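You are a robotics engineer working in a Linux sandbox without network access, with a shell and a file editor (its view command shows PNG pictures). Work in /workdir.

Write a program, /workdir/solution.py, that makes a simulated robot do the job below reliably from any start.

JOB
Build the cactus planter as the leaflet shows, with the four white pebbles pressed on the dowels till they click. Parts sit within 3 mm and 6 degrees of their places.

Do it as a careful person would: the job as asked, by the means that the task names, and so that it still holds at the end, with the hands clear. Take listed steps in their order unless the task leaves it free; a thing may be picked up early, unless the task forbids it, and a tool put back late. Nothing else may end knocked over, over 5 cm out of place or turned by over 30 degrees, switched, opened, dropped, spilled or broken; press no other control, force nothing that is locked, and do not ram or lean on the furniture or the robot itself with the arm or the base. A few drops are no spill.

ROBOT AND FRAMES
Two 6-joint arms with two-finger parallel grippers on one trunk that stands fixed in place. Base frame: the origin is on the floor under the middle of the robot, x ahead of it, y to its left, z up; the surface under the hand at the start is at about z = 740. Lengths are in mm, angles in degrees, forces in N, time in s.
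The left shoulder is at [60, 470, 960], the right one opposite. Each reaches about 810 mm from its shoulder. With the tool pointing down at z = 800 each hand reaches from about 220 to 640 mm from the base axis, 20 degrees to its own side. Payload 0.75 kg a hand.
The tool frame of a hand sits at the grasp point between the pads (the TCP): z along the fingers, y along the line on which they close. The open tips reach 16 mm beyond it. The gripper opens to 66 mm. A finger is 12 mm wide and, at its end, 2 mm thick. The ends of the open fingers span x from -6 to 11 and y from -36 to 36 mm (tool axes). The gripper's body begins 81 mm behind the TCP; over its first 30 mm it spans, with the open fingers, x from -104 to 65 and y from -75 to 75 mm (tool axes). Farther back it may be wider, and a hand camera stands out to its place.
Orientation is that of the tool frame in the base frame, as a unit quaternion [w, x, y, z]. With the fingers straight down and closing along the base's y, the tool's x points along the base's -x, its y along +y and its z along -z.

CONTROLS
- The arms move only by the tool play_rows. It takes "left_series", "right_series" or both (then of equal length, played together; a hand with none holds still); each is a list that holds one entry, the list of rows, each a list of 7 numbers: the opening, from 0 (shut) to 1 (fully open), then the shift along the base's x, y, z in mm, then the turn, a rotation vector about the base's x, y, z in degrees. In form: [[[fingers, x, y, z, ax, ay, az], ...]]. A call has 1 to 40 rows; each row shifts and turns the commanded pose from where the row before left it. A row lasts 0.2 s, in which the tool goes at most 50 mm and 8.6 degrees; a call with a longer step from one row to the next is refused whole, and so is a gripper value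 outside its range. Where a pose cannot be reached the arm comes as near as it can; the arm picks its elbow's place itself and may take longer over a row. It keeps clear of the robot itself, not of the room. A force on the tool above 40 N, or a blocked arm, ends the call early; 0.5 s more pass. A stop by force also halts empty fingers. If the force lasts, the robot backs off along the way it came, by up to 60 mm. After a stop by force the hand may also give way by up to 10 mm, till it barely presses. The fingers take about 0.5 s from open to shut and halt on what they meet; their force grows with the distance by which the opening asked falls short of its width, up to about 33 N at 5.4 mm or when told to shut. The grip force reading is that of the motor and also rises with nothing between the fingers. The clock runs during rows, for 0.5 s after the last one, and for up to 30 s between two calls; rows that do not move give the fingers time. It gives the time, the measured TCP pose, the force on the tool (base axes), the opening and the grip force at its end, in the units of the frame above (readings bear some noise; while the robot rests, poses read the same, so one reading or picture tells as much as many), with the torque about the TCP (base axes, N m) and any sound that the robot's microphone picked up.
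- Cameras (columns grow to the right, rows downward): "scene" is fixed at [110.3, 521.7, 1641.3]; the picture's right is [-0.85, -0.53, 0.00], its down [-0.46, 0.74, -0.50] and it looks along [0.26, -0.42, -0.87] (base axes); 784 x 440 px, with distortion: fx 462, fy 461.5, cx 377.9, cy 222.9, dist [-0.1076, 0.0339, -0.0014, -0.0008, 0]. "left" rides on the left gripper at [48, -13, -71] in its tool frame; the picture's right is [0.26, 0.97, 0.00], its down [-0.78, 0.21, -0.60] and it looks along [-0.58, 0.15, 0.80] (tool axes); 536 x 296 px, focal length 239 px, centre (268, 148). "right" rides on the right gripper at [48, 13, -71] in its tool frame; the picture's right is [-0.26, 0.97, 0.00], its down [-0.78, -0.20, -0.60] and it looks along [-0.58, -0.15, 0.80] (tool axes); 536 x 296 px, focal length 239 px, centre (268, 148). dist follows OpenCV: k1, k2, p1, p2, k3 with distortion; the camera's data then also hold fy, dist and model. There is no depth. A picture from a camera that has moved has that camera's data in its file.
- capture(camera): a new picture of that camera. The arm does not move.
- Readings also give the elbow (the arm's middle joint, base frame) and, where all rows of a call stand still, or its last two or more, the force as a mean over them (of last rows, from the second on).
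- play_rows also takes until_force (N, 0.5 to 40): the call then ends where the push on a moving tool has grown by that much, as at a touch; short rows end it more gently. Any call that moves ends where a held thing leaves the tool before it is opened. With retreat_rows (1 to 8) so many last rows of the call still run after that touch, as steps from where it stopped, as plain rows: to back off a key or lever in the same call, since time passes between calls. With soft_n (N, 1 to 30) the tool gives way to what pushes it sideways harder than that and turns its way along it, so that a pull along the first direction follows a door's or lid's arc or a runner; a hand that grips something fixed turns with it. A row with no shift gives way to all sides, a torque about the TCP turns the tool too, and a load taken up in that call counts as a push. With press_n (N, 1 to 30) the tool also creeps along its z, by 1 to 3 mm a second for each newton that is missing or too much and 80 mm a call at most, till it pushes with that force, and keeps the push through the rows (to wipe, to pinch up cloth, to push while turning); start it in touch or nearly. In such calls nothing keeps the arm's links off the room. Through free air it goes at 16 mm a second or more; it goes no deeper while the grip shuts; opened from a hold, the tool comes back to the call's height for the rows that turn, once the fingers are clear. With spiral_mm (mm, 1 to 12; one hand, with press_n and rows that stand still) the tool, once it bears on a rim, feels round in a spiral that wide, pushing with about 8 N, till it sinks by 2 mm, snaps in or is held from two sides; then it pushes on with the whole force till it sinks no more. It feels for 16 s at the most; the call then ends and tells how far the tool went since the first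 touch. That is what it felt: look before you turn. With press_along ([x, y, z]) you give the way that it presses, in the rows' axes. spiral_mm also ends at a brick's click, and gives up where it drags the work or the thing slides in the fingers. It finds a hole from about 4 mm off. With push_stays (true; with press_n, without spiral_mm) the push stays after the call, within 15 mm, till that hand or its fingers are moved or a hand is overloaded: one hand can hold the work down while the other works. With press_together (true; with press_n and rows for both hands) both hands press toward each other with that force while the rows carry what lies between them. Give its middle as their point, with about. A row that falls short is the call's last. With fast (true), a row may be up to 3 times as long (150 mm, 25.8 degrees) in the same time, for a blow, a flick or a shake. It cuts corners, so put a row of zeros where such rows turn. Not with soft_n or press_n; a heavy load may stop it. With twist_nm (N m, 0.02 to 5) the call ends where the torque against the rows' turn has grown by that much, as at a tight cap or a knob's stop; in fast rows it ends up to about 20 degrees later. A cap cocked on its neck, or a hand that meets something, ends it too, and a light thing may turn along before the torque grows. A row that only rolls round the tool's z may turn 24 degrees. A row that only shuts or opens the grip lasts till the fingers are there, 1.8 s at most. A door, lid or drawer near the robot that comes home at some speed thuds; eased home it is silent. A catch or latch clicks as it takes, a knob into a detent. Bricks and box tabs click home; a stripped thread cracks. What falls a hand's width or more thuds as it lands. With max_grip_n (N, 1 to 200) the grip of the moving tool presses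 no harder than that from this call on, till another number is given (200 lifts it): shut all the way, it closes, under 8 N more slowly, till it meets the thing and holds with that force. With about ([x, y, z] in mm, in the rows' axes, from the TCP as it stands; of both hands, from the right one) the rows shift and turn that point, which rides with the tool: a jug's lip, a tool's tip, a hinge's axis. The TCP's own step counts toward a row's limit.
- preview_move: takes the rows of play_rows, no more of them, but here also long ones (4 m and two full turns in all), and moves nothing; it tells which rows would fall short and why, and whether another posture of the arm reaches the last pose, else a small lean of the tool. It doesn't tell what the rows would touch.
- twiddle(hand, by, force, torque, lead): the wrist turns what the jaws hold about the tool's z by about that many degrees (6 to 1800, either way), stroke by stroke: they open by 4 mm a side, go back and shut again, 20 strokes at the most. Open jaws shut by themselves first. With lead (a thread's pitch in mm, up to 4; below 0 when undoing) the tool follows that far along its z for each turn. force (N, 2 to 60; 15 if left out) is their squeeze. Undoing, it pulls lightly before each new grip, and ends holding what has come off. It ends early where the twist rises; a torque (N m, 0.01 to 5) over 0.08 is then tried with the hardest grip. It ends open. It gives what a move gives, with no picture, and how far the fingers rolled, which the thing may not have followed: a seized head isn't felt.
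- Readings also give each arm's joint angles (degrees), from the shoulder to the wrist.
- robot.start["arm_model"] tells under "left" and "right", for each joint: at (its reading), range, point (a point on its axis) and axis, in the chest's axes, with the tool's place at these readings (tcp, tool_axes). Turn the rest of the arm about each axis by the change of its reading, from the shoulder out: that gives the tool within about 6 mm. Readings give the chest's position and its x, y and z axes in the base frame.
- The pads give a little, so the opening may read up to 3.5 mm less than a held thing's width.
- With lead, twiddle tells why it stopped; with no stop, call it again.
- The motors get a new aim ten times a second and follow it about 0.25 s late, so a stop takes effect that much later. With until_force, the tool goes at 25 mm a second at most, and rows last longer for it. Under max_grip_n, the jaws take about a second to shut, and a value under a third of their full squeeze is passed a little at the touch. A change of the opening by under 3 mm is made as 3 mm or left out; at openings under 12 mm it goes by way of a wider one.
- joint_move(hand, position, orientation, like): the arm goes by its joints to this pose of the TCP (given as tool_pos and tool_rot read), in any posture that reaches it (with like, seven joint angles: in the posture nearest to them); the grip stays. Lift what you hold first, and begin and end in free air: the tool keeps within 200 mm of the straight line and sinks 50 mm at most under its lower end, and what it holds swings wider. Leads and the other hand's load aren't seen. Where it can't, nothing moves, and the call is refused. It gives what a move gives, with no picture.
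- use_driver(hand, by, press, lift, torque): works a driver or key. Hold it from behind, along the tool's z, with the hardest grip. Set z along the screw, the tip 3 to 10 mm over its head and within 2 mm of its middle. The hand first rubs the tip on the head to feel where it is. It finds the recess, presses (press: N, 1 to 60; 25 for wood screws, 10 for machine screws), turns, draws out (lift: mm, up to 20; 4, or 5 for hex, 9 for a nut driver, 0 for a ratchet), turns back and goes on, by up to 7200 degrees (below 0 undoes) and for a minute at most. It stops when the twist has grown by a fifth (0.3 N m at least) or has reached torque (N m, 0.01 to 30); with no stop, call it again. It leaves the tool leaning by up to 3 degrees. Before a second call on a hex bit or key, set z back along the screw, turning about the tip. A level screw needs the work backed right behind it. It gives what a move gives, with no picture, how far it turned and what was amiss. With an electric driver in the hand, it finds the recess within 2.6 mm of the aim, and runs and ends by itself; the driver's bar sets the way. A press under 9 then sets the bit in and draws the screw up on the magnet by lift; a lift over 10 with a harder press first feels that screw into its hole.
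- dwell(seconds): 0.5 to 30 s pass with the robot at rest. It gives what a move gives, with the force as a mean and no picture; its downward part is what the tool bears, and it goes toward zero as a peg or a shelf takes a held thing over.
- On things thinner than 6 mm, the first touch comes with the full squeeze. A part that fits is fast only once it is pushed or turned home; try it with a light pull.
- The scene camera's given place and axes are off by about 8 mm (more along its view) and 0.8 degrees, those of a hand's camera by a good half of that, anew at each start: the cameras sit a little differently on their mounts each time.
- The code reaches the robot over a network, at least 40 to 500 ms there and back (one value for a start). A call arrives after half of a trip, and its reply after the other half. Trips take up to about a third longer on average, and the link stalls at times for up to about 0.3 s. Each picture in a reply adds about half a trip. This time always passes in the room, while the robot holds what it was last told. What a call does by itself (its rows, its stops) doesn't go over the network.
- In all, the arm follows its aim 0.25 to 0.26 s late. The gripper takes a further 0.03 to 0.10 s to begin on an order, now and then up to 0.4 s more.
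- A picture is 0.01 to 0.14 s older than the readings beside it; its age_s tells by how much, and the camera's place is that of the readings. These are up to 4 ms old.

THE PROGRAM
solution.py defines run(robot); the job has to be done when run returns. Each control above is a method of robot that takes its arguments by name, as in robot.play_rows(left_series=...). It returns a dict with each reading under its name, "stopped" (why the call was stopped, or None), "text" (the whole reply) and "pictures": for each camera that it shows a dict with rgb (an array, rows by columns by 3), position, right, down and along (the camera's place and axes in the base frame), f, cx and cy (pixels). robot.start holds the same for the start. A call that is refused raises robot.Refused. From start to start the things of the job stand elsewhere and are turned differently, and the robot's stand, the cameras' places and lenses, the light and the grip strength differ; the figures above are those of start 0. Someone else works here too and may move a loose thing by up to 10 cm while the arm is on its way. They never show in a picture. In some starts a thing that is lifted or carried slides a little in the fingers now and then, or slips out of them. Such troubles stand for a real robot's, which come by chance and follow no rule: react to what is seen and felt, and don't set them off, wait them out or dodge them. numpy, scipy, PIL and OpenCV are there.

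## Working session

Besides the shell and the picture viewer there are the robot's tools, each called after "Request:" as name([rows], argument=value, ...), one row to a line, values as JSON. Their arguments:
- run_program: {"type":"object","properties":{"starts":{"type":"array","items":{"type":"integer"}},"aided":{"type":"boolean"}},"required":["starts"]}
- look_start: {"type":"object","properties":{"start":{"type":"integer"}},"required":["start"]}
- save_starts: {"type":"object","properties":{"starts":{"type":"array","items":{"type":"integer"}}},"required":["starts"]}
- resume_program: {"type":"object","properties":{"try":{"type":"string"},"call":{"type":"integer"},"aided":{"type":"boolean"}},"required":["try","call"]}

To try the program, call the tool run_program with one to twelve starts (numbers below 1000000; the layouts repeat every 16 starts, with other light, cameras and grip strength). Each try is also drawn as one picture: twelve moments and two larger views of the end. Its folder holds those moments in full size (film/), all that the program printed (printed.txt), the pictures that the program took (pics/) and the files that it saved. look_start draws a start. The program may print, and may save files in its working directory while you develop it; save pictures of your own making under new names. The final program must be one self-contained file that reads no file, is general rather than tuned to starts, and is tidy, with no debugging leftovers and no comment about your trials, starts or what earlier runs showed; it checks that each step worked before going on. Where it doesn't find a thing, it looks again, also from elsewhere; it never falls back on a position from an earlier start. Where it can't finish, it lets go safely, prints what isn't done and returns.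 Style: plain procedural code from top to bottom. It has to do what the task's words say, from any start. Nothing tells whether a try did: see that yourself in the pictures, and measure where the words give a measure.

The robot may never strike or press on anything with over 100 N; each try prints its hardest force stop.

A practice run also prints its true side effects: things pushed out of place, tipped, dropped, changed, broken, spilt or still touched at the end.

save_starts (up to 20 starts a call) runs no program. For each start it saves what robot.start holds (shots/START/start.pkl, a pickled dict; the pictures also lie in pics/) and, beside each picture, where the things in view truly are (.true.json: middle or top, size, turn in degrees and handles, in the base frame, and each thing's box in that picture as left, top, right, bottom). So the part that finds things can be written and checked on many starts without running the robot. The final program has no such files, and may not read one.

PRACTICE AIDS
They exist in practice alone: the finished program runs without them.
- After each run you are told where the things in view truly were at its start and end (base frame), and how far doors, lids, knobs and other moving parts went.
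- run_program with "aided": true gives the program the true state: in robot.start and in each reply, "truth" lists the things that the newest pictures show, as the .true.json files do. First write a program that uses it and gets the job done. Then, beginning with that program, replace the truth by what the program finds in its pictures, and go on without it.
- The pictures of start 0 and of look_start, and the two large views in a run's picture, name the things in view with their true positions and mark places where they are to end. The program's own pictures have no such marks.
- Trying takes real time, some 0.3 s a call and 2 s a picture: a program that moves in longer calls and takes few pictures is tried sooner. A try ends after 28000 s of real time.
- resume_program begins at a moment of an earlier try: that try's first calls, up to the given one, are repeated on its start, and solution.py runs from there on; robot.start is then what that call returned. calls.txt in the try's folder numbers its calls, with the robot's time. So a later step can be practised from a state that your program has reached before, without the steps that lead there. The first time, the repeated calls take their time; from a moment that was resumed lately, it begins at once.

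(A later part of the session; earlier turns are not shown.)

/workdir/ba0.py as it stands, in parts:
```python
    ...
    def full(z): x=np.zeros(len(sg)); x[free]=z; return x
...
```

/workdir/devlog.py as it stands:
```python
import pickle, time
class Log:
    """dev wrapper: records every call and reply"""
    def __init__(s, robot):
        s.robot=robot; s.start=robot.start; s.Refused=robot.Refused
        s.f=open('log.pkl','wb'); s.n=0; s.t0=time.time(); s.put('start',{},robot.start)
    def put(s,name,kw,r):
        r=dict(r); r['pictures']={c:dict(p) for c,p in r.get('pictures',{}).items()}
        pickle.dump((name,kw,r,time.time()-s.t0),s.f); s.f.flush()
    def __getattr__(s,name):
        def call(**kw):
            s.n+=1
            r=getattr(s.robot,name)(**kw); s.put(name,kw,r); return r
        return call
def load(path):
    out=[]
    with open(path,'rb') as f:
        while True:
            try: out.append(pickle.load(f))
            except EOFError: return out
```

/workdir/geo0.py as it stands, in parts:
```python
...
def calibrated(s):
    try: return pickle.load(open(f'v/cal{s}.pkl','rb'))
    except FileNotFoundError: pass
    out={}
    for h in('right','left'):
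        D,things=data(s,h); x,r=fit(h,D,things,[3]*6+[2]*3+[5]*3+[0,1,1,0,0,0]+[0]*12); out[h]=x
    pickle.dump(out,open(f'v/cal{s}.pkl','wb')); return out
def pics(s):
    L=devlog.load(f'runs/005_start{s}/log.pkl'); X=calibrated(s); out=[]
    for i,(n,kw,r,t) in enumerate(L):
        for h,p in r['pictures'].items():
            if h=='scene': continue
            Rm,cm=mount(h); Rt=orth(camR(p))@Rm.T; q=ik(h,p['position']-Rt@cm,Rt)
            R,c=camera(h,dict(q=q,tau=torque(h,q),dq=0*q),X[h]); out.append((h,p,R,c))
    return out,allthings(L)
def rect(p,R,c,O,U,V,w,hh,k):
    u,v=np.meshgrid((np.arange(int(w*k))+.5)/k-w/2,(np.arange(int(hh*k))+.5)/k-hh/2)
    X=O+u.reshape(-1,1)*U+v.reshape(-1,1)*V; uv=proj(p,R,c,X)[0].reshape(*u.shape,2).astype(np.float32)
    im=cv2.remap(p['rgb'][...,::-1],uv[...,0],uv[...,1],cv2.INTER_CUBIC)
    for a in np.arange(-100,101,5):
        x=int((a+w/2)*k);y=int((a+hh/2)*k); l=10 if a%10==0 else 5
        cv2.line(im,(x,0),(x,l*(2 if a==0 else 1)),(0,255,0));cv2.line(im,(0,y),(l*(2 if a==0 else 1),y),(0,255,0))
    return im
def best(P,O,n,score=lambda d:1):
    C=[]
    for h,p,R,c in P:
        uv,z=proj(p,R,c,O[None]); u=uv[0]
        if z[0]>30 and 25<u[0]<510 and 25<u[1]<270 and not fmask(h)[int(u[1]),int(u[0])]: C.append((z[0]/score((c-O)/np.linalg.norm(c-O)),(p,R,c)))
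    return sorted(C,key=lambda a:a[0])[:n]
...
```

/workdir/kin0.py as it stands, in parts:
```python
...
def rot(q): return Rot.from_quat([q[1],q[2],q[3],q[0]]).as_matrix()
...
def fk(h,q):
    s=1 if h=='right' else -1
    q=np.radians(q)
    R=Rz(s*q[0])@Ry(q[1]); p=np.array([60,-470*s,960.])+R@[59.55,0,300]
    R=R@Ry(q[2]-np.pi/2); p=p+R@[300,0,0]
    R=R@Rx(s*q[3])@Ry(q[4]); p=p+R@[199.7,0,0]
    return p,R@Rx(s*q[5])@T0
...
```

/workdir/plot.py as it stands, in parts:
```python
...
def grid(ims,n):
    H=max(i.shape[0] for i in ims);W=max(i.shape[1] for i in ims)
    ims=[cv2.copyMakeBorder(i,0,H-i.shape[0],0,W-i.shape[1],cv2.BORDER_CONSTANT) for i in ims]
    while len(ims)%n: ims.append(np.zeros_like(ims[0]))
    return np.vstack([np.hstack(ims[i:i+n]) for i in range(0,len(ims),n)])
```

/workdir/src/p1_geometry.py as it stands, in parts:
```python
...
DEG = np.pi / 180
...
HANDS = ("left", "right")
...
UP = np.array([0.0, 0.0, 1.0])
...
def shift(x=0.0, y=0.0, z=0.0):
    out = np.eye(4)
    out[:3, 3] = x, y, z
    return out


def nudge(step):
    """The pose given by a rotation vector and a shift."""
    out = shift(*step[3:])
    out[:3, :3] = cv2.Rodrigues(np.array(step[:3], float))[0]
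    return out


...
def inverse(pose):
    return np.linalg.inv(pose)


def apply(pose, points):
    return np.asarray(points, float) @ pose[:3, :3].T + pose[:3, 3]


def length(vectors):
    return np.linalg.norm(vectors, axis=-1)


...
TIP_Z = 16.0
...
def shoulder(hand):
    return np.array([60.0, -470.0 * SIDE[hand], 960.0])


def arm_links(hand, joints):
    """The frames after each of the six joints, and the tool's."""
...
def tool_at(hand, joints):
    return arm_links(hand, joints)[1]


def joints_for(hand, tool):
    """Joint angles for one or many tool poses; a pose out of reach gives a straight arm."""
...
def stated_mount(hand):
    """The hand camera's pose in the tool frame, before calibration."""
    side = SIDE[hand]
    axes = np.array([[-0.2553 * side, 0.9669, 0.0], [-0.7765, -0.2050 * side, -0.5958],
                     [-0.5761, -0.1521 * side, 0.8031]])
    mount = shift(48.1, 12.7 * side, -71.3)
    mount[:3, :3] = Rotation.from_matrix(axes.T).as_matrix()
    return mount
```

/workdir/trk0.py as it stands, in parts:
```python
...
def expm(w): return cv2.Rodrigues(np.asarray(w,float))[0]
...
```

View /workdir/start0/pics/000_scene.png

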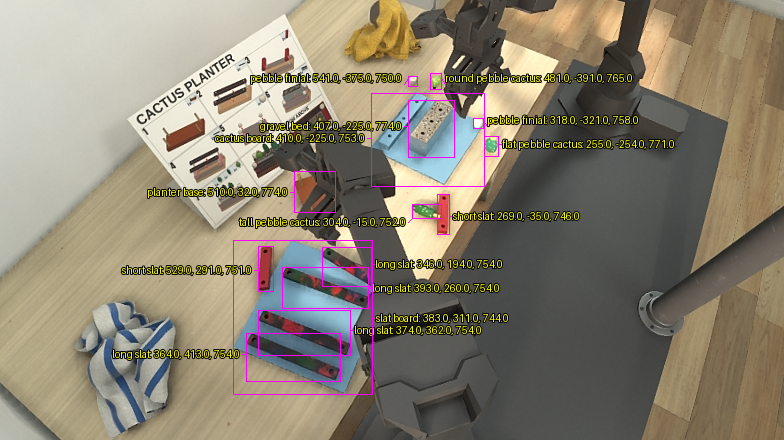

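```bash
cd /workdir && python -c "
import devlog,cv2,plot,numpy as np
L=devlog.load('runs/005_start5/log.pkl')
ims=[p['rgb'][...,::-1] for n,kw,r,t in L for h,p in r['pictures'].items() if h!='scene']
print(len(ims))
cv2.imwrite('v/a.png',plot.grid(ims[2:62:5],3))
for n,kw,r,t in L[1:8]: print(n,kw,list(r.keys()), r.get('text')[:900])
"; cat shots/5/*scene*.true.json shots/5/pics/*scene*.true.json 2>/dev/null | python -c "
import sys,json
d=json.load(sys.stdin)
for t in (d if isinstance(d,list) else d.get('things',d)): print(t)
"
```

```text
68
play_rows {'left_series': [[[1.0, 14.90747899127689, 20.866577409631063, 4.469484629739895, -0.08498734526551754, 0.022820855575870734, 0.011280486286773543], [1.0, 13.374456575993975, 21.486053792493266, 4.290632361359599, -0.08417930780830711, 0.015562125684785317, 0.011201404310549161], [1.0, 11.819526481628202, 21.992828041573517, 4.109357305213962, -0.08283112451589822, 0.008473125564775143, 0.011125409218914943], [1.0, 10.25108149012459, 22.386619769058143, 3.9257802085156754, -0.08095968731114303, 0.0015912198387092692, 0.011052501209495167], [1.0, 8.67745171837936, 22.667783093685642, 3.7400233469867317, -0.07858435761705145, -0.005047609055455585, 0.010982680476450811], [1.0, 7.106855998897174, 22.837296368585555, 3.5522104435627853, -0.07572686330461002, -0.011408919028365817, 0.01091594721032795], [1.0, 5.547354425768049, 22.89674814388627, 3.362466586126857, -0.07241118574249546, -0.017459959229483568, 0.010852301598231084], [1.0, 4.006802359823439, 22.84831948083138, 3.1709181443407033, -0.06866343744400712, -0.023169813055652192, 0.01079174382355519], [1.0, 2.4928061758073454, 22.6947627572099, 2.9776926856247883, -0.06451173084313015, -0.02850953270268723, 0.010734274066257588], [1.0, 1.0126810215786577, 22.43937712594942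, 2.7829188903381237, -0.059986038765985294, -0.033452264718957736, 0.010679892502702107], [1.0, -0.42658915520621576, 22.085980809623152, 2.586726466219716, -0.055118047197012764, -0.037973366057965655, 0.010628599305712036], [1.0, -1.8183890736443118, 21.63888043324789, 2.3892460621500504, -0.04994100096882166, -0.0420505101653398, 0.010580394644513888], [1.0, -3.15650685779093, 21.102837615950136, 2.190609181280479, -0.044489543032409776, -0.04566378267664075, 0.01053527868480608], [1.0, -4.435165844010044, 20.483033058772094, 1.9909480936003092, -0.03879954798936068, -0.04879576634461331, 0.010493251588722404], [1.0, -5.64905327530613, 19.785028380933056, 1.7903957479925339, -0.03290795059001688, -0.05143161485881148, 0.010454313514821397], [1.0, -6.793345721944036, 19.01472597019341, 1.5890856838357195, -0.026852569920973346, -0.05355911526525196, 0.01041846461811282], [1.0, -7.863731090092472, 18.178327124476823, 1.3871519422170877, -0.020671930021957385, -0.0551687387399912, 0.01038570505000445], [1.0, -8.856427103506007, 17.282288771539243, 1.1847289768070368, -0.014405077685896267, -0.056253679518292424, 0.010356034958403563], [1.0, -9.768196167179156, 16.33327906116051, 0.9819515644676358, -0.0080913982066654, -0.05680988182813661, 0.010329454487595605], [1.0, -10.596356546357129, 15.338132130043732, 0.7789547156346543, -0.0017704298468869742, -0.056836054725682206, 0.010305963778287665], [1.0, -11.338789819051726, 14.303802343277994, 0.57587358455703, 0.004518322197378887, -0.05633367478024866, 0.010285562967674616], [1.0, -11.993944585189695, 13.237318317877794, 0.372843379429014, 0.010735571556103456, -0.0553069766024782, 0.010268252189315782]]]} ['stopped', 'text', 'time', 'left_tool_pos', 'left_tool_rot', 'left_ft_force', 'left_ft_torque', 'left_gripper_width',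 'left_gripper_force', 'left_joint angles', 'left_elbow', 'right_tool_pos', 'right_tool_rot', 'right_ft_force', 'right_ft_torque', 'right_gripper_width', 'right_gripper_force', 'right_joint angles', 'right_elbow', "left joints allow a turn about the tool's z of", 'chest position', 'chest axes', 'truth', 'pictures'] time: 5.0
left_tool_pos: [332.6, 558.5, 1053.8]
left_tool_rot: [-0.001, -0.002, 1.0, -0.011]
left_ft_force: [4.5, 0.7, 1.7]
left_ft_torque: [0.04, -0.05, 0.07]
left_gripper_width: 65.9
left_gripper_force: 0.0
left_joint angles: [-18.8, -13.3, 0.0, 105.6, 1.2, 88.2, -18.6]
left_elbow: [48.9, 466.1, 1266.0]
right_tool_pos: [271.5, -99.0, 1071.7]
right_tool_rot: [-0.006, -0.003, 1.0, -0.011]
right_ft_force: [-1.7, -2.2, -0.8]
right_ft_torque: [0.06, 0.0, -0.02]
right_gripper_width: 65.9
right_gripper_force: 0.1
right_joint angles: [60.3, 14.8, 0.0, 68.2, 0.0, 98.4, 60.0]
right_elbow: [126.8, -353.0, 1235.1]
left joints allow a turn about the tool's z of: [150.0, -190.0]
chest position: [0.1, 0.1, 960.1]
chest axes: [[1.0, 0.0, 0.0], [0.0, 1.0, 0.0], [0.0, 0.0, 1.0]]
play_rows {'right_series': [[[1.0, 17.997440341632796, -17.222299532257523, 0.5973826785184428, 0.08068027236499577, 0.038004209586799106, -0.014566588516322393], [1.0, 16.687210787197955, -18.10800461128146, 0.4737693142108128, 0.08114408707310201, 0.03073294666943421, -0.014547873875334382], [1.0, 15.333948160641569, -18.89605665171362, 0.34911190566185724, 0.08104529925699373, 0.023540914958930563, -0.014532078608073179], [1.0, 13.944905366110106, -19.58449620771765, 0.22346467856596064, 0.08039490779938581, 0.016468391146441566, -0.014519197863774093], [1.0, 12.52740852491462, -20.17190395320739, 0.09688233720135031, 0.07920666216543817, 0.009554631105892993, -0.01450922677710046], [1.0, 11.088816582005563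, -20.657401607007614, -0.030579959583519667, 0.07749698048162179, 0.0028376878969091786, -0.01450216046817495], [1.0, 9.636481140973558, -21.040649824993437, -0.15886662258549222, 0.07528485584125529, -0.00364576414308706, -0.014497994043125378], [1.0, 8.177706756035946, -21.321843096606244, -0.28792165665208813, 0.07259175126790164, -0.009860598468331384, -0.014496722594238919], [1.0, 6.719711905242832, -21.501701700397632, -0.4176886852753796, 0.06944148381535227, -0.01577339783660962, -0.014498341200581768], [1.0, 5.269590863607448, -21.581460790070025, -0.5481109753411602, 0.06586009832766851, -0.021352607576546594, -0.014502844928021752], [1.0, 3.8342766880621184, -21.56285669880424, -0.6791314620529647, 0.061875731425817045, -0.026568679958865492, -0.014510228829840894], [1.0, 2.4205055181346893, -21.448110565352636, -0.810692773994333, 0.05751846632779819, -0.03139420905770805, -0.014520487946965184], [1.0, 1.0347823870538946, -21.23990940036839, -0.9427372583284068, 0.052820179147648694, -0.03580405552936408, -0.014533617308388477], [1.0, -0.3166512722893913, -20.94138472564748, -1.0752070061312224, 0.04781437735347514, -0.0397754607772181, -0.014549611931488219], [1.0, -1.6278482534183922, -20.556088932282023, -1.208043877827322, 0.04253603109818022, -0.04328815001871725, -0.01456846682242201], [1.0, -2.8931841735682724, -20.087969516110547, -1.3411895287445077, 0.03702139816520563, -0.04632442381428753, -0.01459017697653182], [1.0, -4.107383894557188, -19.5413413602069, -1.4745854347447676, 0.03130784329942953, -0.04886923767033385, -0.014614737378675547], [1.0, -5.265545633563363, -18.920857244436093, -1.608172917949787, 0.025433652715832304, -0.05091026937543532, -0.014642143003615308], [1.0, -6.363162644826673, -18.23147677124365, -1.7418931725267157, 0.019437844599561035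, -0.052437973783055376, -0.014672388816449403], [1.0, -7.396142368610299, -17.478433904803353, -1.8756872905412365, 0.013359976427580739, -0.05344562480633292, -0.01470546977295652], [1.0, -8.360822959600227, -16.66720332737418, -2.009496287848606, 0.007239949955695323, -0.0539293444436136, -0.014741380820025818], [1.0, -9.253987123186448, -15.803465822172484, -2.1432611300269855, 0.0011178147249145058, -0.05388811870946757, -0.014780116895975514], [1.0, -10.07287320467708, -14.893072896248327, -2.27692275833283, -0.004966429052429713, -0.05332380040057588, -0.014821672931119948], [1.0, -10.815183493315942, -13.94201085969712, -2.4104221156710537, -0.010973027363389705, -0.05224109868163255, -0.014866043847997093]]]} ['stopped', 'text', 'time', 'left_tool_pos', 'left_tool_rot', 'left_ft_force', 'left_ft_torque', 'left_gripper_width', 'left_gripper_force', 'left_joint angles', 'left_elbow', 'right_tool_pos', 'right_tool_rot', 'right_ft_force', 'right_ft_torque', 'right_gripper_width', 'right_gripper_force', 'right_joint angles', 'right_elbow', "right joints allow a turn about the tool's z of", 'chest position', 'chest axes', 'truth', 'pictures'] time: 10.3
left_tool_pos: [332.1, 558.2, 1053.5]
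left_tool_rot: [-0.001, -0.002, 1.0, -0.011]
left_ft_force: [3.8, 0.9, 0.3]
left_ft_torque: [0.1, -0.03, 0.08]
left_gripper_width: 65.9
left_gripper_force: 0.2
left_joint angles: [-18.8, -13.4, 0.0, 105.8, 1.2, 88.2, -18.7]
left_elbow: [48.9, 466.1, 1266.0]
right_tool_pos: [331.1, -559.8, 1053.2]
right_tool_rot: [-0.007, 0.0, 1.0, 0.014]
right_ft_force: [4.6, -0.9, 2.0]
right_ft_torque: [0.04, 0.06, -0.07]
right_gripper_width: 65.9
right_gripper_force: 0.2
right_joint angles: [-19.2, -13.0, 0.0, 105.5, 1.2, 88.9, -19.2]
right_elbow: [50.8, -466.8, 1265.9]
right joints allow a turn about the tool's z of: [190.0, -150.0]
chest position: [0.1, 0.1, 960.1]
chest axes: [[1.0, 0.0, 0.0], [0.0, 1.0, 0.0], [0.0, 0.0, 1.0]]
capture {'camera': 'scene'} ['stopped', 'text', 'taken', 'truth', 'pictures'] taken
play_rows {'right_series': [[[1.0, 23.434188487913502, 12.914701037713826, -11.22520992321779, 2.3402969042945605, -1.6823613329827014, 4.827908438303078], [1.0, 22.429421778296216, 14.30920981313136, -11.589399703421805, 2.2816641133493536, -1.723625037059981, 4.562249911546549], [1.0, 21.340710495120504, 15.533725174472352, -11.960324976073025, 2.2138814096553983, -1.7559635257474528, 4.291548684228137], [1.0, 20.181649781039766, 16.58682104483603, -12.347867619902217, 2.135672266367692, -1.7788398343283656, 4.017532785641885], [1.0, 18.963996511051505, 17.469067470050447, -12.760905079335885, 2.045802932193568, -1.7919240020855434, 3.7420956352794423], [1.0, 17.69756501780222, 18.18261649641306, -13.207025644545979, 1.9431291311601022, -1.7950961920733812, 3.4672688390492845], [1.0, 16.390216760578312, 18.730784873556956, -13.692273731599471, 1.826640768005261, -1.7884419186482812, 3.1951907981578933], [1.0, 15.047939882464618, 19.11765035359457, -14.220931032620115, 1.695503092865909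, -1.772239798126795, 2.928071722176041]]]} ['stopped', 'text', 'time', 'left_tool_pos', 'left_tool_rot', 'left_ft_force', 'left_ft_torque', 'left_gripper_width', 'left_gripper_force', 'left_joint angles', 'left_elbow', 'right_tool_pos', 'right_tool_rot', 'right_ft_force', 'right_ft_torque', 'right_gripper_width', 'right_gripper_force', 'right_joint angles', 'right_elbow', "right joints allow a turn about the tool's z of", 'chest position', 'chest axes', 'truth', 'pictures'] time: 12.8
left_tool_pos: [331.9, 558.2, 1053.4]
left_tool_rot: [-0.002, -0.002, 1.0, -0.011]
left_ft_force: [3.5, 0.9, 0.9]
left_ft_torque: [0.07, -0.01, 0.11]
left_gripper_width: 65.9
left_gripper_force: 0.1
left_joint angles: [-18.8, -13.4, 0.0, 105.8, 1.2, 88.2, -18.7]
left_elbow: [48.9, 466.1, 1266.0]
right_tool_pos: [479.6, -429.0, 949.4]
right_tool_rot: [0.113, -0.262, 0.947, 0.151]
right_ft_force: [-6.1, -0.1, -0.8]
right_ft_torque: [-0.04, 0.01, -0.04]
right_gripper_width: 65.9
right_gripper_force: 0.1
right_joint angles: [-4.0, 10.7, 0.0, 100.6, 23.1, 64.0, -44.4]
right_elbow: [173.9, -478.2, 1244.1]
right joints allow a turn about the tool's z of: [220.0, -130.0]
chest position: [0.1, 0.1, 960.1]
chest axes: [[1.0, 0.0, 0.0], [0.0, 1.0, 0.0], [0.0, 0.0, 1.0]]
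capture {'camera': 'right'} ['stopped', 'text', 'taken', 'truth', 'pictures'] taken
play_rows {'right_series': [[[1.0, 12.265342723749711, 1.918842113300684, -4.95434541161876, -1.2083417784679915, -0.37652761812950486, 5.835520804580957], [1.0, 11.790577512563061, 1.9998970353889831, -5.78480830049989, -1.116473345237704, -0.3433335733314868, 5.827992772900326], [1.0, 11.268418998753873, 2.0766730422359387, -6.583340801442887, -1.024814934932993, -0.3049664699067787, 5.818086923690286], [1.0, 10.700124467354954, 2.147746323688864, -7.347098409543946, -0.9335687739462843, -0.2616071193105677, 5.805693536601646], [1.0, 10.0871489256308, 2.2117307177416023, -8.073362811953302, -0.8429236375935737, -0.21345058807348785, 5.7907069182596125], [1.0, 9.43114021221254, 2.2672869550504515, -8.759550752105497, -0.7530544143901537, -0.16070522784621674, 5.77302599595859], [1.0, 8.733933242033004, 2.313131658529983, -9.403222416939684, -0.66412174783374, -0.10359167659261555, 5.752554891450708], [1.0, 7.997543409639661, 2.3480460491311987, -10.002089320153914, -0.5762717559373001, -0.042341835836734946, 5.7292034722944845], [1.0, 7.224159177339857, 2.3708843102932633, -10.554021656282998, -0.48963582837947955, 0.02280217112827801, 5.702887878329734]]]} ['stopped', 'text', 'time', 'left_tool_pos', 'left_tool_rot', 'left_ft_force', 'left_ft_torque', 'left_gripper_width', 'left_gripper_force', 'left_joint angles', 'left_elbow', 'right_tool_pos', 'right_tool_rot', 'right_ft_force', 'right_ft_torque', 'right_gripper_width', 'right_gripper_force', 'right_joint angles', 'right_elbow', "right joints allow a turn about the tool's z of", 'chest position', 'chest axes', 'truth', 'pictures'] time: 15.3
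left_tool_pos: [331.6, 558.2, 1053.3]
left_tool_rot: [-0.002, -0.002, 1.0, -0.012]
left_ft_force: [3.3, 0.4, 1.0]
left_ft_torque: [0.05, -0.03, 0.07]
left_gripper_width: 65.9
left_gripper_force: 0.1
left_joint angles: [-18.9, -13.5, 0.0, 105.8, 1.2, 88.3, -18.7]
left_elbow: [48.9, 466.1, 1266.0]
right_tool_pos: [569.6, -410.3, 877.0]
right_tool_rot: [0.039, -0.658, 0.74, 0.132]
right_ft_force: [-9.7, 0.1, -0.6]
right_ft_torque: [0.03, -0.01, -0.06]
right_gripper_width: 65.9
right_gripper_force: 0.1
right_joint angles: [1.2, 41.3, 0.0, 63.5, 14.4, 82.0, -85.0]
right_elbow: [303.1, -465.1, 1146.1]
right joints allow a turn about the tool's z of: [260.0, -90.0]
chest position: [0.1, 0.1, 960.1]
chest axes: [[1.0, 0.0, 0.0], [0.0, 1.0, 0.0], [0.0, 0.0, 1.0]]
capture {'camera': 'right'} ['stopped', 'text', 'taken', 'truth', 'pictures'] taken
{'name': 'planter base', 'centre': [577.0, -27.0, 774.0], 'size': [196.0, 106.0, 67.0], 'yaw': -94.0, 'tilt': 0, 'foot_top_z': [740.0, 807.0], 'box': [403, 177, 444, 243]}
{'name': 'long slat', 'centre': [406.0, 79.0, 752.0], 'size': [190.0, 22.0, 13.0], 'yaw': 124.0, 'tilt': 3, 'foot_top_z': [740.0, 763.0], 'box': [341, 166, 384, 211]}
{'name': 'long slat', 'centre': [463.0, 212.0, 754.0], 'size': [190.0, 22.0, 13.0], 'yaw': 4.0, 'tilt': 0, 'foot_top_z': [748.0, 761.0], 'box': [348, 148, 407, 162]}
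{'name': 'long slat', 'centre': [455.0, 316.0, 754.0], 'size': [190.0, 22.0, 13.0], 'yaw': 4.0, 'tilt': 0, 'foot_top_z': [748.0, 761.0], 'box': [345, 127, 402, 140]}
{'name': 'long slat', 'centre': [451.0, 368.0, 754.0], 'size': [190.0, 22.0, 13.0], 'yaw': 4.0, 'tilt': 0, 'foot_top_z': [748.0, 761.0], 'box': [344, 118, 399, 130]}
{'name': 'short slat', 'centre': [468.0, 471.0, 746.0], 'size': [100.0, 22.0, 13.0], 'yaw': 135.0, 'tilt': 0, 'foot_top_z': [740.0, 753.0], 'box': [362, 99, 387, 116]}
{'name': 'short slat', 'centre': [548.0, 129.0, 753.0], 'size': [100.0, 22.0, 13.0], 'yaw': -143.0, 'tilt': 10, 'foot_top_z': [740.0, 765.0], 'box': [393, 161, 421, 185]}
{'name': 'gravel bed', 'centre': [457.0, -275.0, 774.0], 'size': [140.0, 50.0, 52.0], 'yaw': -90.0, 'tilt': 0, 'foot_top_z': [748.0, 800.0], 'box': [376, 259, 402, 321]}
{'name': 'round pebble cactus', 'centre': [384.0, -193.0, 766.0], 'size': [32.0, 29.0, 51.0], 'yaw': 27.0, 'tilt': 119, 'foot_top_z': [737.0, 795.0], 'box': [349, 259, 367, 270]}
{'name': 'tall pebble cactus', 'centre': [352.0, -71.0, 775.0], 'size': [25.0, 21.0, 71.0], 'yaw': -173.0, 'tilt': 0, 'foot_top_z': [740.0, 811.0], 'box': [339, 216, 349, 233]}
{'name': 'flat pebble cactus', 'centre': [586.0, -357.0, 771.0], 'size': [34.0, 18.0, 63.0], 'yaw': 163.0, 'tilt': 0, 'foot_top_z': [740.0, 803.0], 'box': [438, 311, 452, 324]}
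{'name': 'pebble finial', 'centre': [363.0, -482.0, 750.0], 'size': [25.0, 23.0, 20.0], 'yaw': 179.0, 'tilt': 0, 'foot_top_z': [740.0, 760.0], 'box': [347, 375, 359, 387]}
{'name': 'pebble finial', 'centre': [623.0, -430.0, 750.0], 'size': [25.0, 23.0, 20.0], 'yaw': 19.0, 'tilt': 0, 'foot_top_z': [740.0, 760.0], 'box': [458, 344, 470, 356]}
{'name': 'pebble finial', 'centre': [438.0, -460.0, 750.0], 'size': [25.0, 23.0, 20.0], 'yaw': 111.0, 'tilt': 0, 'foot_top_z': [740.0, 760.0], 'box': [381, 363, 390, 375]}
{'name': 'pebble finial', 'centre': [430.0, -48.0, 750.0], 'size': [25.0, 23.0, 20.0], 'yaw': 117.0, 'tilt': 0, 'foot_top_z': [740.0, 760.0], 'box': [368, 216, 376, 227]}
{'name': 'slat board', 'centre': [459.0, 264.0, 744.0], 'size': [260.0, 240.0, 8.0], 'yaw': -86.0, 'tilt': 0, 'foot_top_z': [740.0, 748.0], 'box': [337, 118, 418, 180]}
```

View /workdir/v/a.png

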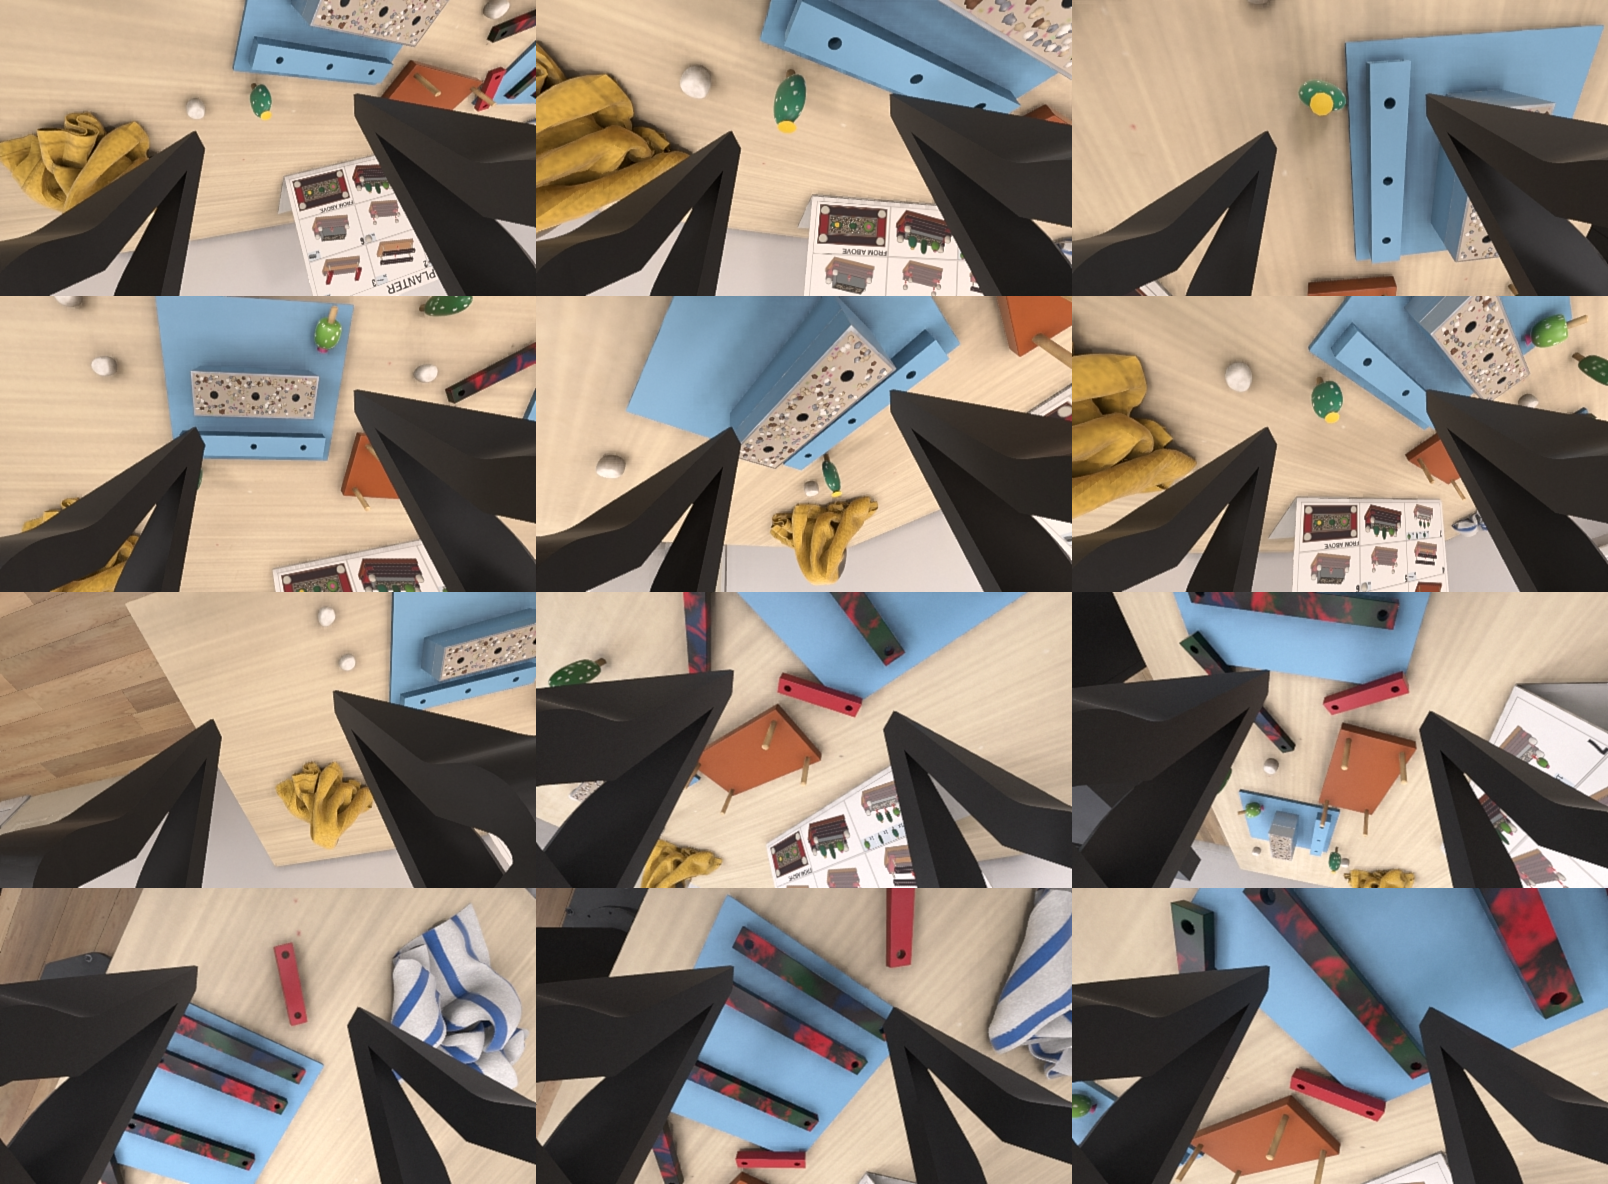

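```bash
cd /workdir && cat > t.py <<'EOF'
import sys; sys.path.insert(0,'src')
from p1_geometry import *
import kin0, devlog, glob
np.set_printoptions(precision=4,suppress=True,linewidth=200)
rng=np.random.default_rng(0)
for h in HANDS:
    q=np.array([20,30,80,25,70,-40.])
    T=tool_at(h,q*DEG); p,R=kin0.fk(h,q); print(abs(T[:3,3]-p).max(),abs(T[:3,:3]-R).max(),joints_for(h,T)/DEG)
def pose(r,h):
    T=shift(*r[h+'_tool_pos']); T[:3,:3]=kin0.rot(r[h+'_tool_rot']); return T
# sag from 005: commanded pose vs reading
rows={0:[]}
D=[];M={h:[] for h in HANDS}
for f in sorted(glob.glob('runs/005*/log.pkl')):
    L=devlog.load(f); cmd={h:pose(L[0][2],h) for h in HANDS}; last=None
    for i,(n,kw,r,t) in enumerate(L[1:],1):
        if n=='play_rows':
            for h in HANDS:
                if h+'_series' in kw:
                    q0=joints_for(h,cmd[h])
                    for row in kw[h+'_series'][0]:
                        qp=joints_for(h,cmd[h])
                        C=cmd[h].copy(); C[:3,3]+=row[1:4]; C[:3,:3]=nudge(np.r_[np.array(row[4:])*DEG,0,0,0])[:3,:3]@C[:3,:3]; cmd[h]=C
                    qc=joints_for(h,cmd[h]); q=joints_for(h,pose(r,h))
                    if r['stopped'] is None: D.append((f,h,q,qc-q,qc-q0))
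        if n=='capture' and L[i-1][0]=='play_rows':
            for h,p in r['pictures'].items():
                if h in HANDS and abs(np.array(L[i-1][1].get(h+'_series',[[[0,9]]])[0])[:,1:]).max()==0:
                    C=shift(*p['position']); C[:3,:3]=np.array([p['right'],p['down'],p['along']]).T
                    M[h].append(inverse(pose(L[i-1][2],h))@C)
    del L
for h in HANDS: print(h,len(M[h])); print(np.mean(M[h],0)[:3], np.std(M[h],0)[:3,3])
import pickle; pickle.dump(D,open('v/sag.pkl','wb'))
for j in range(6):
    A=[];b=[]
    for f,h,q,e,d in D:
        if abs(d[j])<3*DEG or abs(e).max()>5*DEG: continue
        links,T=arm_links(h,q); rad=links[0][:3,0]; sh=shoulder(h)
        A.append([1,np.sign(d[j]),(links[2][:3,3]-sh)@rad/300,links[2][:3,0]@rad,T[:3,2]@rad]); b.append(e[j]/DEG)
    A=np.array(A);b=np.array(b); x=np.linalg.lstsq(A,b,rcond=None)[0]; print(j,len(b),x,(A@x-b).std())
L=devlog.load('runs/006_start20/log.pkl')
print([(n,r['time']) for n,kw,r,t in L[:5]]); print(repr(L[5][2]['left_tool_pos']),repr(L[5][2]['left_tool_rot']))
EOF
python t.py
```

```text
0.0 5.551115123125783e-17 [ 20.  30.  80.  25.  70. -40.]
0.0 5.551115123125783e-17 [ 20.  30.  80.  25.  70. -40.]
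left 0
numpy/_core/fromnumeric.py:3860: RuntimeWarning: Mean of empty slice.
  return _methods._mean(a, axis=axis, dtype=dtype,
numpy/_core/_methods.py:144: RuntimeWarning: invalid value encountered in scalar divide
  ret = ret.dtype.type(ret / rcount)
Traceback (most recent call last):
  File "/workdir/t.py", line 32, in <module>
    for h in HANDS: print(h,len(M[h])); print(np.mean(M[h],0)[:3], np.std(M[h],0)[:3,3])
                                              ~~~~~~~~~~~~~~~^^^^
IndexError: invalid index to scalar variable.
```

```bash
cd /workdir && sed -i '/^for h in HANDS: print(h,len(M/d' t.py && python t.py
```

```text
0.0 5.551115123125783e-17 [ 20.  30.  80.  25.  70. -40.]
0.0 5.551115123125783e-17 [ 20.  30.  80.  25.  70. -40.]
0 260 [ 0.129   0.1899 -0.234   0.2354  0.2393] 0.4036392671646464
1 261 [ 2.8197  0.6268 -1.1541 -2.6969  0.3504] 0.7080642615040674
2 265 [-1.1343  0.4085 -0.3073  1.6697 -1.2014] 1.2370672455466905
3 302 [-2.1276  0.1303 -0.3403  1.944  -0.8013] 0.8811320680419196
4 360 [-1.9899  0.209   0.1959  1.0099  0.2857] 1.2893881360209811
5 381 [ 2.3417  0.2376 -0.0616 -1.9562  0.9016] 0.7157699546380205
[('start', 0.0), ('joint_move', 2.1), ('joint_move', 3.5), ('play_rows', 4.7), ('dwell', 6.2)]
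[383.7, 111.2, 896.5] [-0.004, 0.001, 1.0, 0.008]
```

```bash
cd /workdir && cat > t.py <<'EOF'
from geo0 import *
S={s:pics(s) for s in(0,3,5,8,10,11)}
rows=[]
def row(name,zc,side,n=8,w=44,hh=80,k=4.2):
    C=[]
    for s,(P,things) in S.items():
        for t in things:
            if t['name']!=name or t['tilt']>1: continue
            O=np.array([*t['centre'][:2],t['foot_top_z'][0]+zc])
            for z,(p,R,c) in best(P,O,3,(lambda d:np.hypot(*d[:2])**2) if side else (lambda d:d[2]**2)):
                d=c-O; el=np.degrees(np.arcsin(d[2]/np.linalg.norm(d))); d[2]=0;d/=np.linalg.norm(d)
                im=rect(p,R,c,O,np.cross([0,0,1],d),np.array([0,0,-1.]),w,hh,k); cv2.putText(im,'%d el%d az%d'%(s,el,(np.degrees(np.arctan2(d[1],d[0]))-t['yaw'])%180),(25,30),0,.45,(255,0,0))
                C.append((z,im))
    rows.append(plot.grid([i for z,i in sorted(C,key=lambda a:a[0])[:n]],n))
row('round pebble cactus',35,1);row('tall pebble cactus',35,1);row('flat pebble cactus',35,1);row('pebble finial',10,1,hh=44)
cv2.imwrite('v/a.png',np.vstack(rows))
EOF
python t.py
```

```text
(no output)
```

View /workdir/v/a.png

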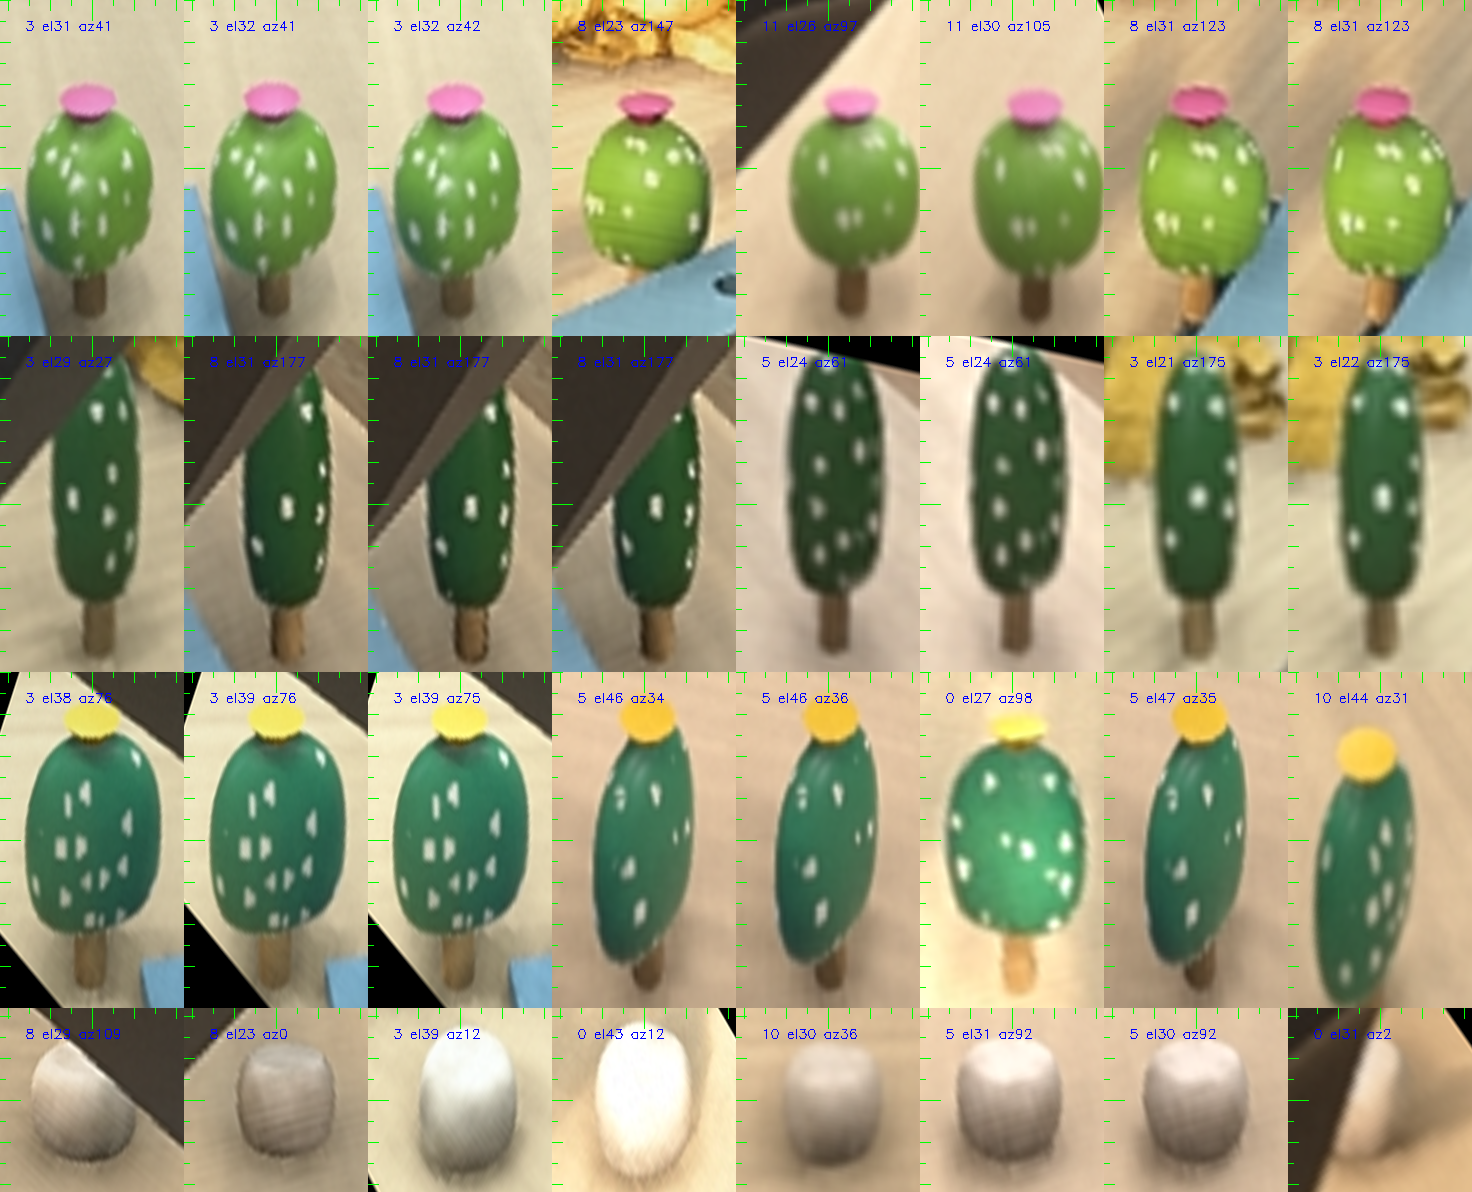

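```bash
cd /workdir && python - <<'EOF'
import re
s=open('src/p1_geometry.py').read()
s=s.replace("""    axes = np.array([[-0.2553 * side, 0.9669, 0.0], [-0.7765, -0.2050 * side, -0.5958],
                     [-0.5761, -0.1521 * side, 0.8031]])
    mount = shift(48.1, 12.7 * side, -71.3)""","""    axes = np.array([[-0.2564 * side, 0.9666, 0.0], [-0.7757, -0.2060 * side, -0.5967],
                     [-0.5768, -0.1528 * side, 0.8025]])
    mount = shift(48.15, 12.85 * side, -71.15)""")
open('src/p1_geometry.py','w').write(s)
EOF
cat > src/p2_shapes.py <<'EOF'


# ---------------------------------------------------------------- shapes

PLATE = 16.0
SLAT = 13.0
DOWEL_TOP = 67.0
DOWELS = np.array([[83.0, 38.0], [83.0, -38.0], [-83.0, 38.0], [-83.0, -38.0]])
BED = (140.0, 50.0, 52.0)
HOLE_PITCH = 45.0
STEM = 16.0
PEBBLE = 20.0


def solid(corners, colour):
    """A convex piece: its face planes, and points along its edges with the faces that meet there."""
    corners = np.array(corners, float)
    hull = ConvexHull(corners)
    normals = hull.equations[:, :3]
    points, ways, faces = [], [], []
    for i, triangle in enumerate(hull.simplices):
        for k, j in enumerate(hull.neighbors[i]):
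            if j > i and normals[i] @ normals[j] < 0.99999:
                start, end = corners[np.delete(triangle, k)]
                count = int(np.ceil(length(end - start) / 4))
                points += [start + (end - start) * (n + 0.5) / count for n in range(count)]
                ways += [(end - start) / count] * count
                faces += [normals[[i, j]]] * count
    centre = (corners.max(0) + corners.min(0)) / 2
    return SimpleNamespace(colour=colour, corners=corners[hull.vertices], centre=centre,
                           radius=length(corners - centre).max(),
                           planes=np.unique(hull.equations.round(5), axis=0),
                           points=np.array(points), ways=np.array(ways), faces=np.array(faces))


def circle(count):
    angles = np.arange(count) * 2 * np.pi / count
    return np.c_[np.cos(angles), np.sin(angles), np.zeros(count)]


def block(size, colour, at=(0, 0, 0)):
    signs = np.array([[x, y, z] for x in (-1, 1) for y in (-1, 1) for z in (-1, 1)])
    return solid(signs * np.array(size) / 2 + at, colour)


def turned(profile, colour, at=(0, 0, 0), oval=1.0, count=16):
    """A piece as from a lathe, given by pairs of height and radius."""
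    rings = [circle(count) * [radius, radius * oval, 0] + height * UP for height, radius in profile]
    return solid(np.vstack(rings) + at, colour)


def hole(x, y, z, radius=4.7):
    """The rim of a hole in a level face."""
    rim = circle(16) * radius
    return SimpleNamespace(colour="hole", corners=rim + [x, y, z], centre=np.array([x, y, z], float),
                           radius=radius, planes=None, points=rim + [x, y, z],
                           ways=np.cross(UP, rim) * np.pi / 8, faces=np.tile([UP, -UP], (16, 1, 1)))


def slat_shape(size, colour):
    return [block((size, 22, SLAT), colour)] + [
        hole(end * (size / 2 - 12), 0, face * SLAT / 2) for end in (-1, 1) for face in (-1, 1)]


def cactus_shape(width, depth, height, colour, flower=None):
    outline = [(-1, 0.3), (-0.9, 0.56), (-0.7, 0.8), (-0.4, 0.95), (0, 1), (0.4, 0.93),
               (0.7, 0.74), (0.9, 0.46), (1, 0.15)]
    body = turned([(z * height / 2, r * width / 2) for z, r in outline], colour, oval=depth / width)
    pieces = [body, turned([(-STEM, 3.8), (0, 3.8)], "wood", at=(0, 0, -height / 2), count=12)]
    if flower:
        pieces.append(turned([(0, 4), (3, 6.5)], flower, at=(0, 0, height / 2), count=12))
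    return pieces


SHAPES = {
    "slat board": [block((260, 240, 8), "blue")],
    "cactus board": [block((230, 210, 8), "blue"), block((190, 30, 18), "rail", at=(0, 70, 13))],
    "base": [block((196, 106, PLATE), "orange")] + [
        turned([(PLATE, 4), (DOWEL_TOP - 1.5, 4), (DOWEL_TOP, 3)], "wood", at=(x, y, -PLATE / 2), count=12)
        for x, y in DOWELS],
    "long slat": slat_shape(190, "dark"),
    "short slat": slat_shape(100, "red"),
    "pebble": [turned([(-10, 7.5), (-7, 10.4), (-3, 11.9), (3, 11.9), (7, 10.4), (10, 7.5)], "white"),
               hole(0, 0, -PEBBLE / 2, 4.3)],
    "bed": [block(BED, "grey")] + [hole(n * HOLE_PITCH, 0, BED[2] / 2) for n in (-1, 0, 1)],
    "round cactus": cactus_shape(31, 29, 32, "lime", "pink"),
    "tall cactus": cactus_shape(24, 21, 55, "green"),
    "flat cactus": cactus_shape(33, 18, 44, "teal", "yellow"),
}
CORNERS = {kind: np.vstack([piece.corners for piece in pieces]) for kind, pieces in SHAPES.items()}


def finger_shape(side):
    """One finger, its inner face at y = 0: rows of z, lowest x, highest x and thickness."""
    rows = [(TIP_Z, -2.6, 8, 2), (-20, -9.5, 16.5, 8.5), (-45, -14, 22.5, 15), (-62, -18, 27, 32), (-85, -20, 30, 34)]
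    return [solid([[x, side * y, z] for z, low, high, thick in pair for x in (low, high) for y in (0, thick)], "black")
            for pair in zip(rows, rows[1:])]


FINGERS = {side: finger_shape(side) for side in (-1, 1)}


def hit_distances(piece, pose, eye, rays, swell=0.0):
    """How many ray lengths from the eye each ray enters the piece; infinite where it misses."""
    out = np.full(len(rays), np.inf)
    towards = apply(pose, piece.centre) - eye
    along = rays @ towards
    near = towards @ towards - along**2 / (rays**2).sum(1) < (piece.radius + 2 * abs(swell)) ** 2
    if piece.planes is None or not near.any():
        return out
    normals = piece.planes[:, :3] @ pose[:3, :3].T
    gaps = normals @ (eye - pose[:3, 3]) + piece.planes[:, 3] - swell
    rates = rays[near] @ normals.T + 1e-9
    crossings = -gaps / rates
    enter = np.where(rates < 0, crossings, -np.inf).max(1)
    leave = np.where(rates > 0, crossings, np.inf).min(1)
    out[near] = np.where((enter < leave) & (leave > 0), enter, np.inf)
    return out
EOF
cat > build.sh <<'EOF'
#!/bin/bash
# build.sh            -> planter.py only
# build.sh final      -> solution.py = planter.py
# build.sh TAIL.py    -> solution.py = planter.py + tail
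cd /workdir
cat src/p[0-9]*.py > planter.py
if [ "$1" = final ]; then cp planter.py solution.py
elif [ -n "$1" ]; then cat planter.py "$1" > solution.py; fi
EOF
chmod +x build.sh && ./build.sh && cat > t.py <<'EOF'
from planter import *
import geo0, devlog, plot
P,things=geo0.pics(3)
L=devlog.load('runs/005_start3/log.pkl'); X=geo0.calibrated(3); ims=[]
w={}; seen=set()
for i,(n,kw,r,t) in enumerate(L):
    for h in HANDS:
        if h+'_gripper_width' in r: w[h]=r[h+'_gripper_width']
    for h,p in r['pictures'].items():
        if h=='scene' or i<3: continue
        key=(h,round(w[h]/10))
        if key in seen: continue
        seen.add(key)
        x=X[h]; M=stated_mount(h); M[:3,:3]=geo0.expm(np.radians(x[6:9]))@M[:3,:3]; M[:3,3]+=x[9:12]
        im=cv2.resize((255*(p['rgb'][...,::-1]/255.)**.6).astype(np.uint8),None,fx=1.5,fy=1.5)
        for s in(-1,1):
            for pc in FINGERS[s]:
                Y=apply(inverse(M)@shift(0,s*w[h]/2),pc.points); Y=Y[Y[:,2]>3]
                for u in Y[:,:2]/Y[:,2:]*p['f']+[268,148]:
                    if abs(u).max()<2000: cv2.circle(im,(int(u[0]*1.5),int(u[1]*1.5)),2,(0,255,0),-1)
        cv2.putText(im,'%s %.1f'%(h,w[h]),(10,20),0,.7,(0,0,255),2); ims.append(im)
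cv2.imwrite('v/a.png',plot.grid(ims[:6],2))
EOF
python t.py
```

```text
(no output)
```

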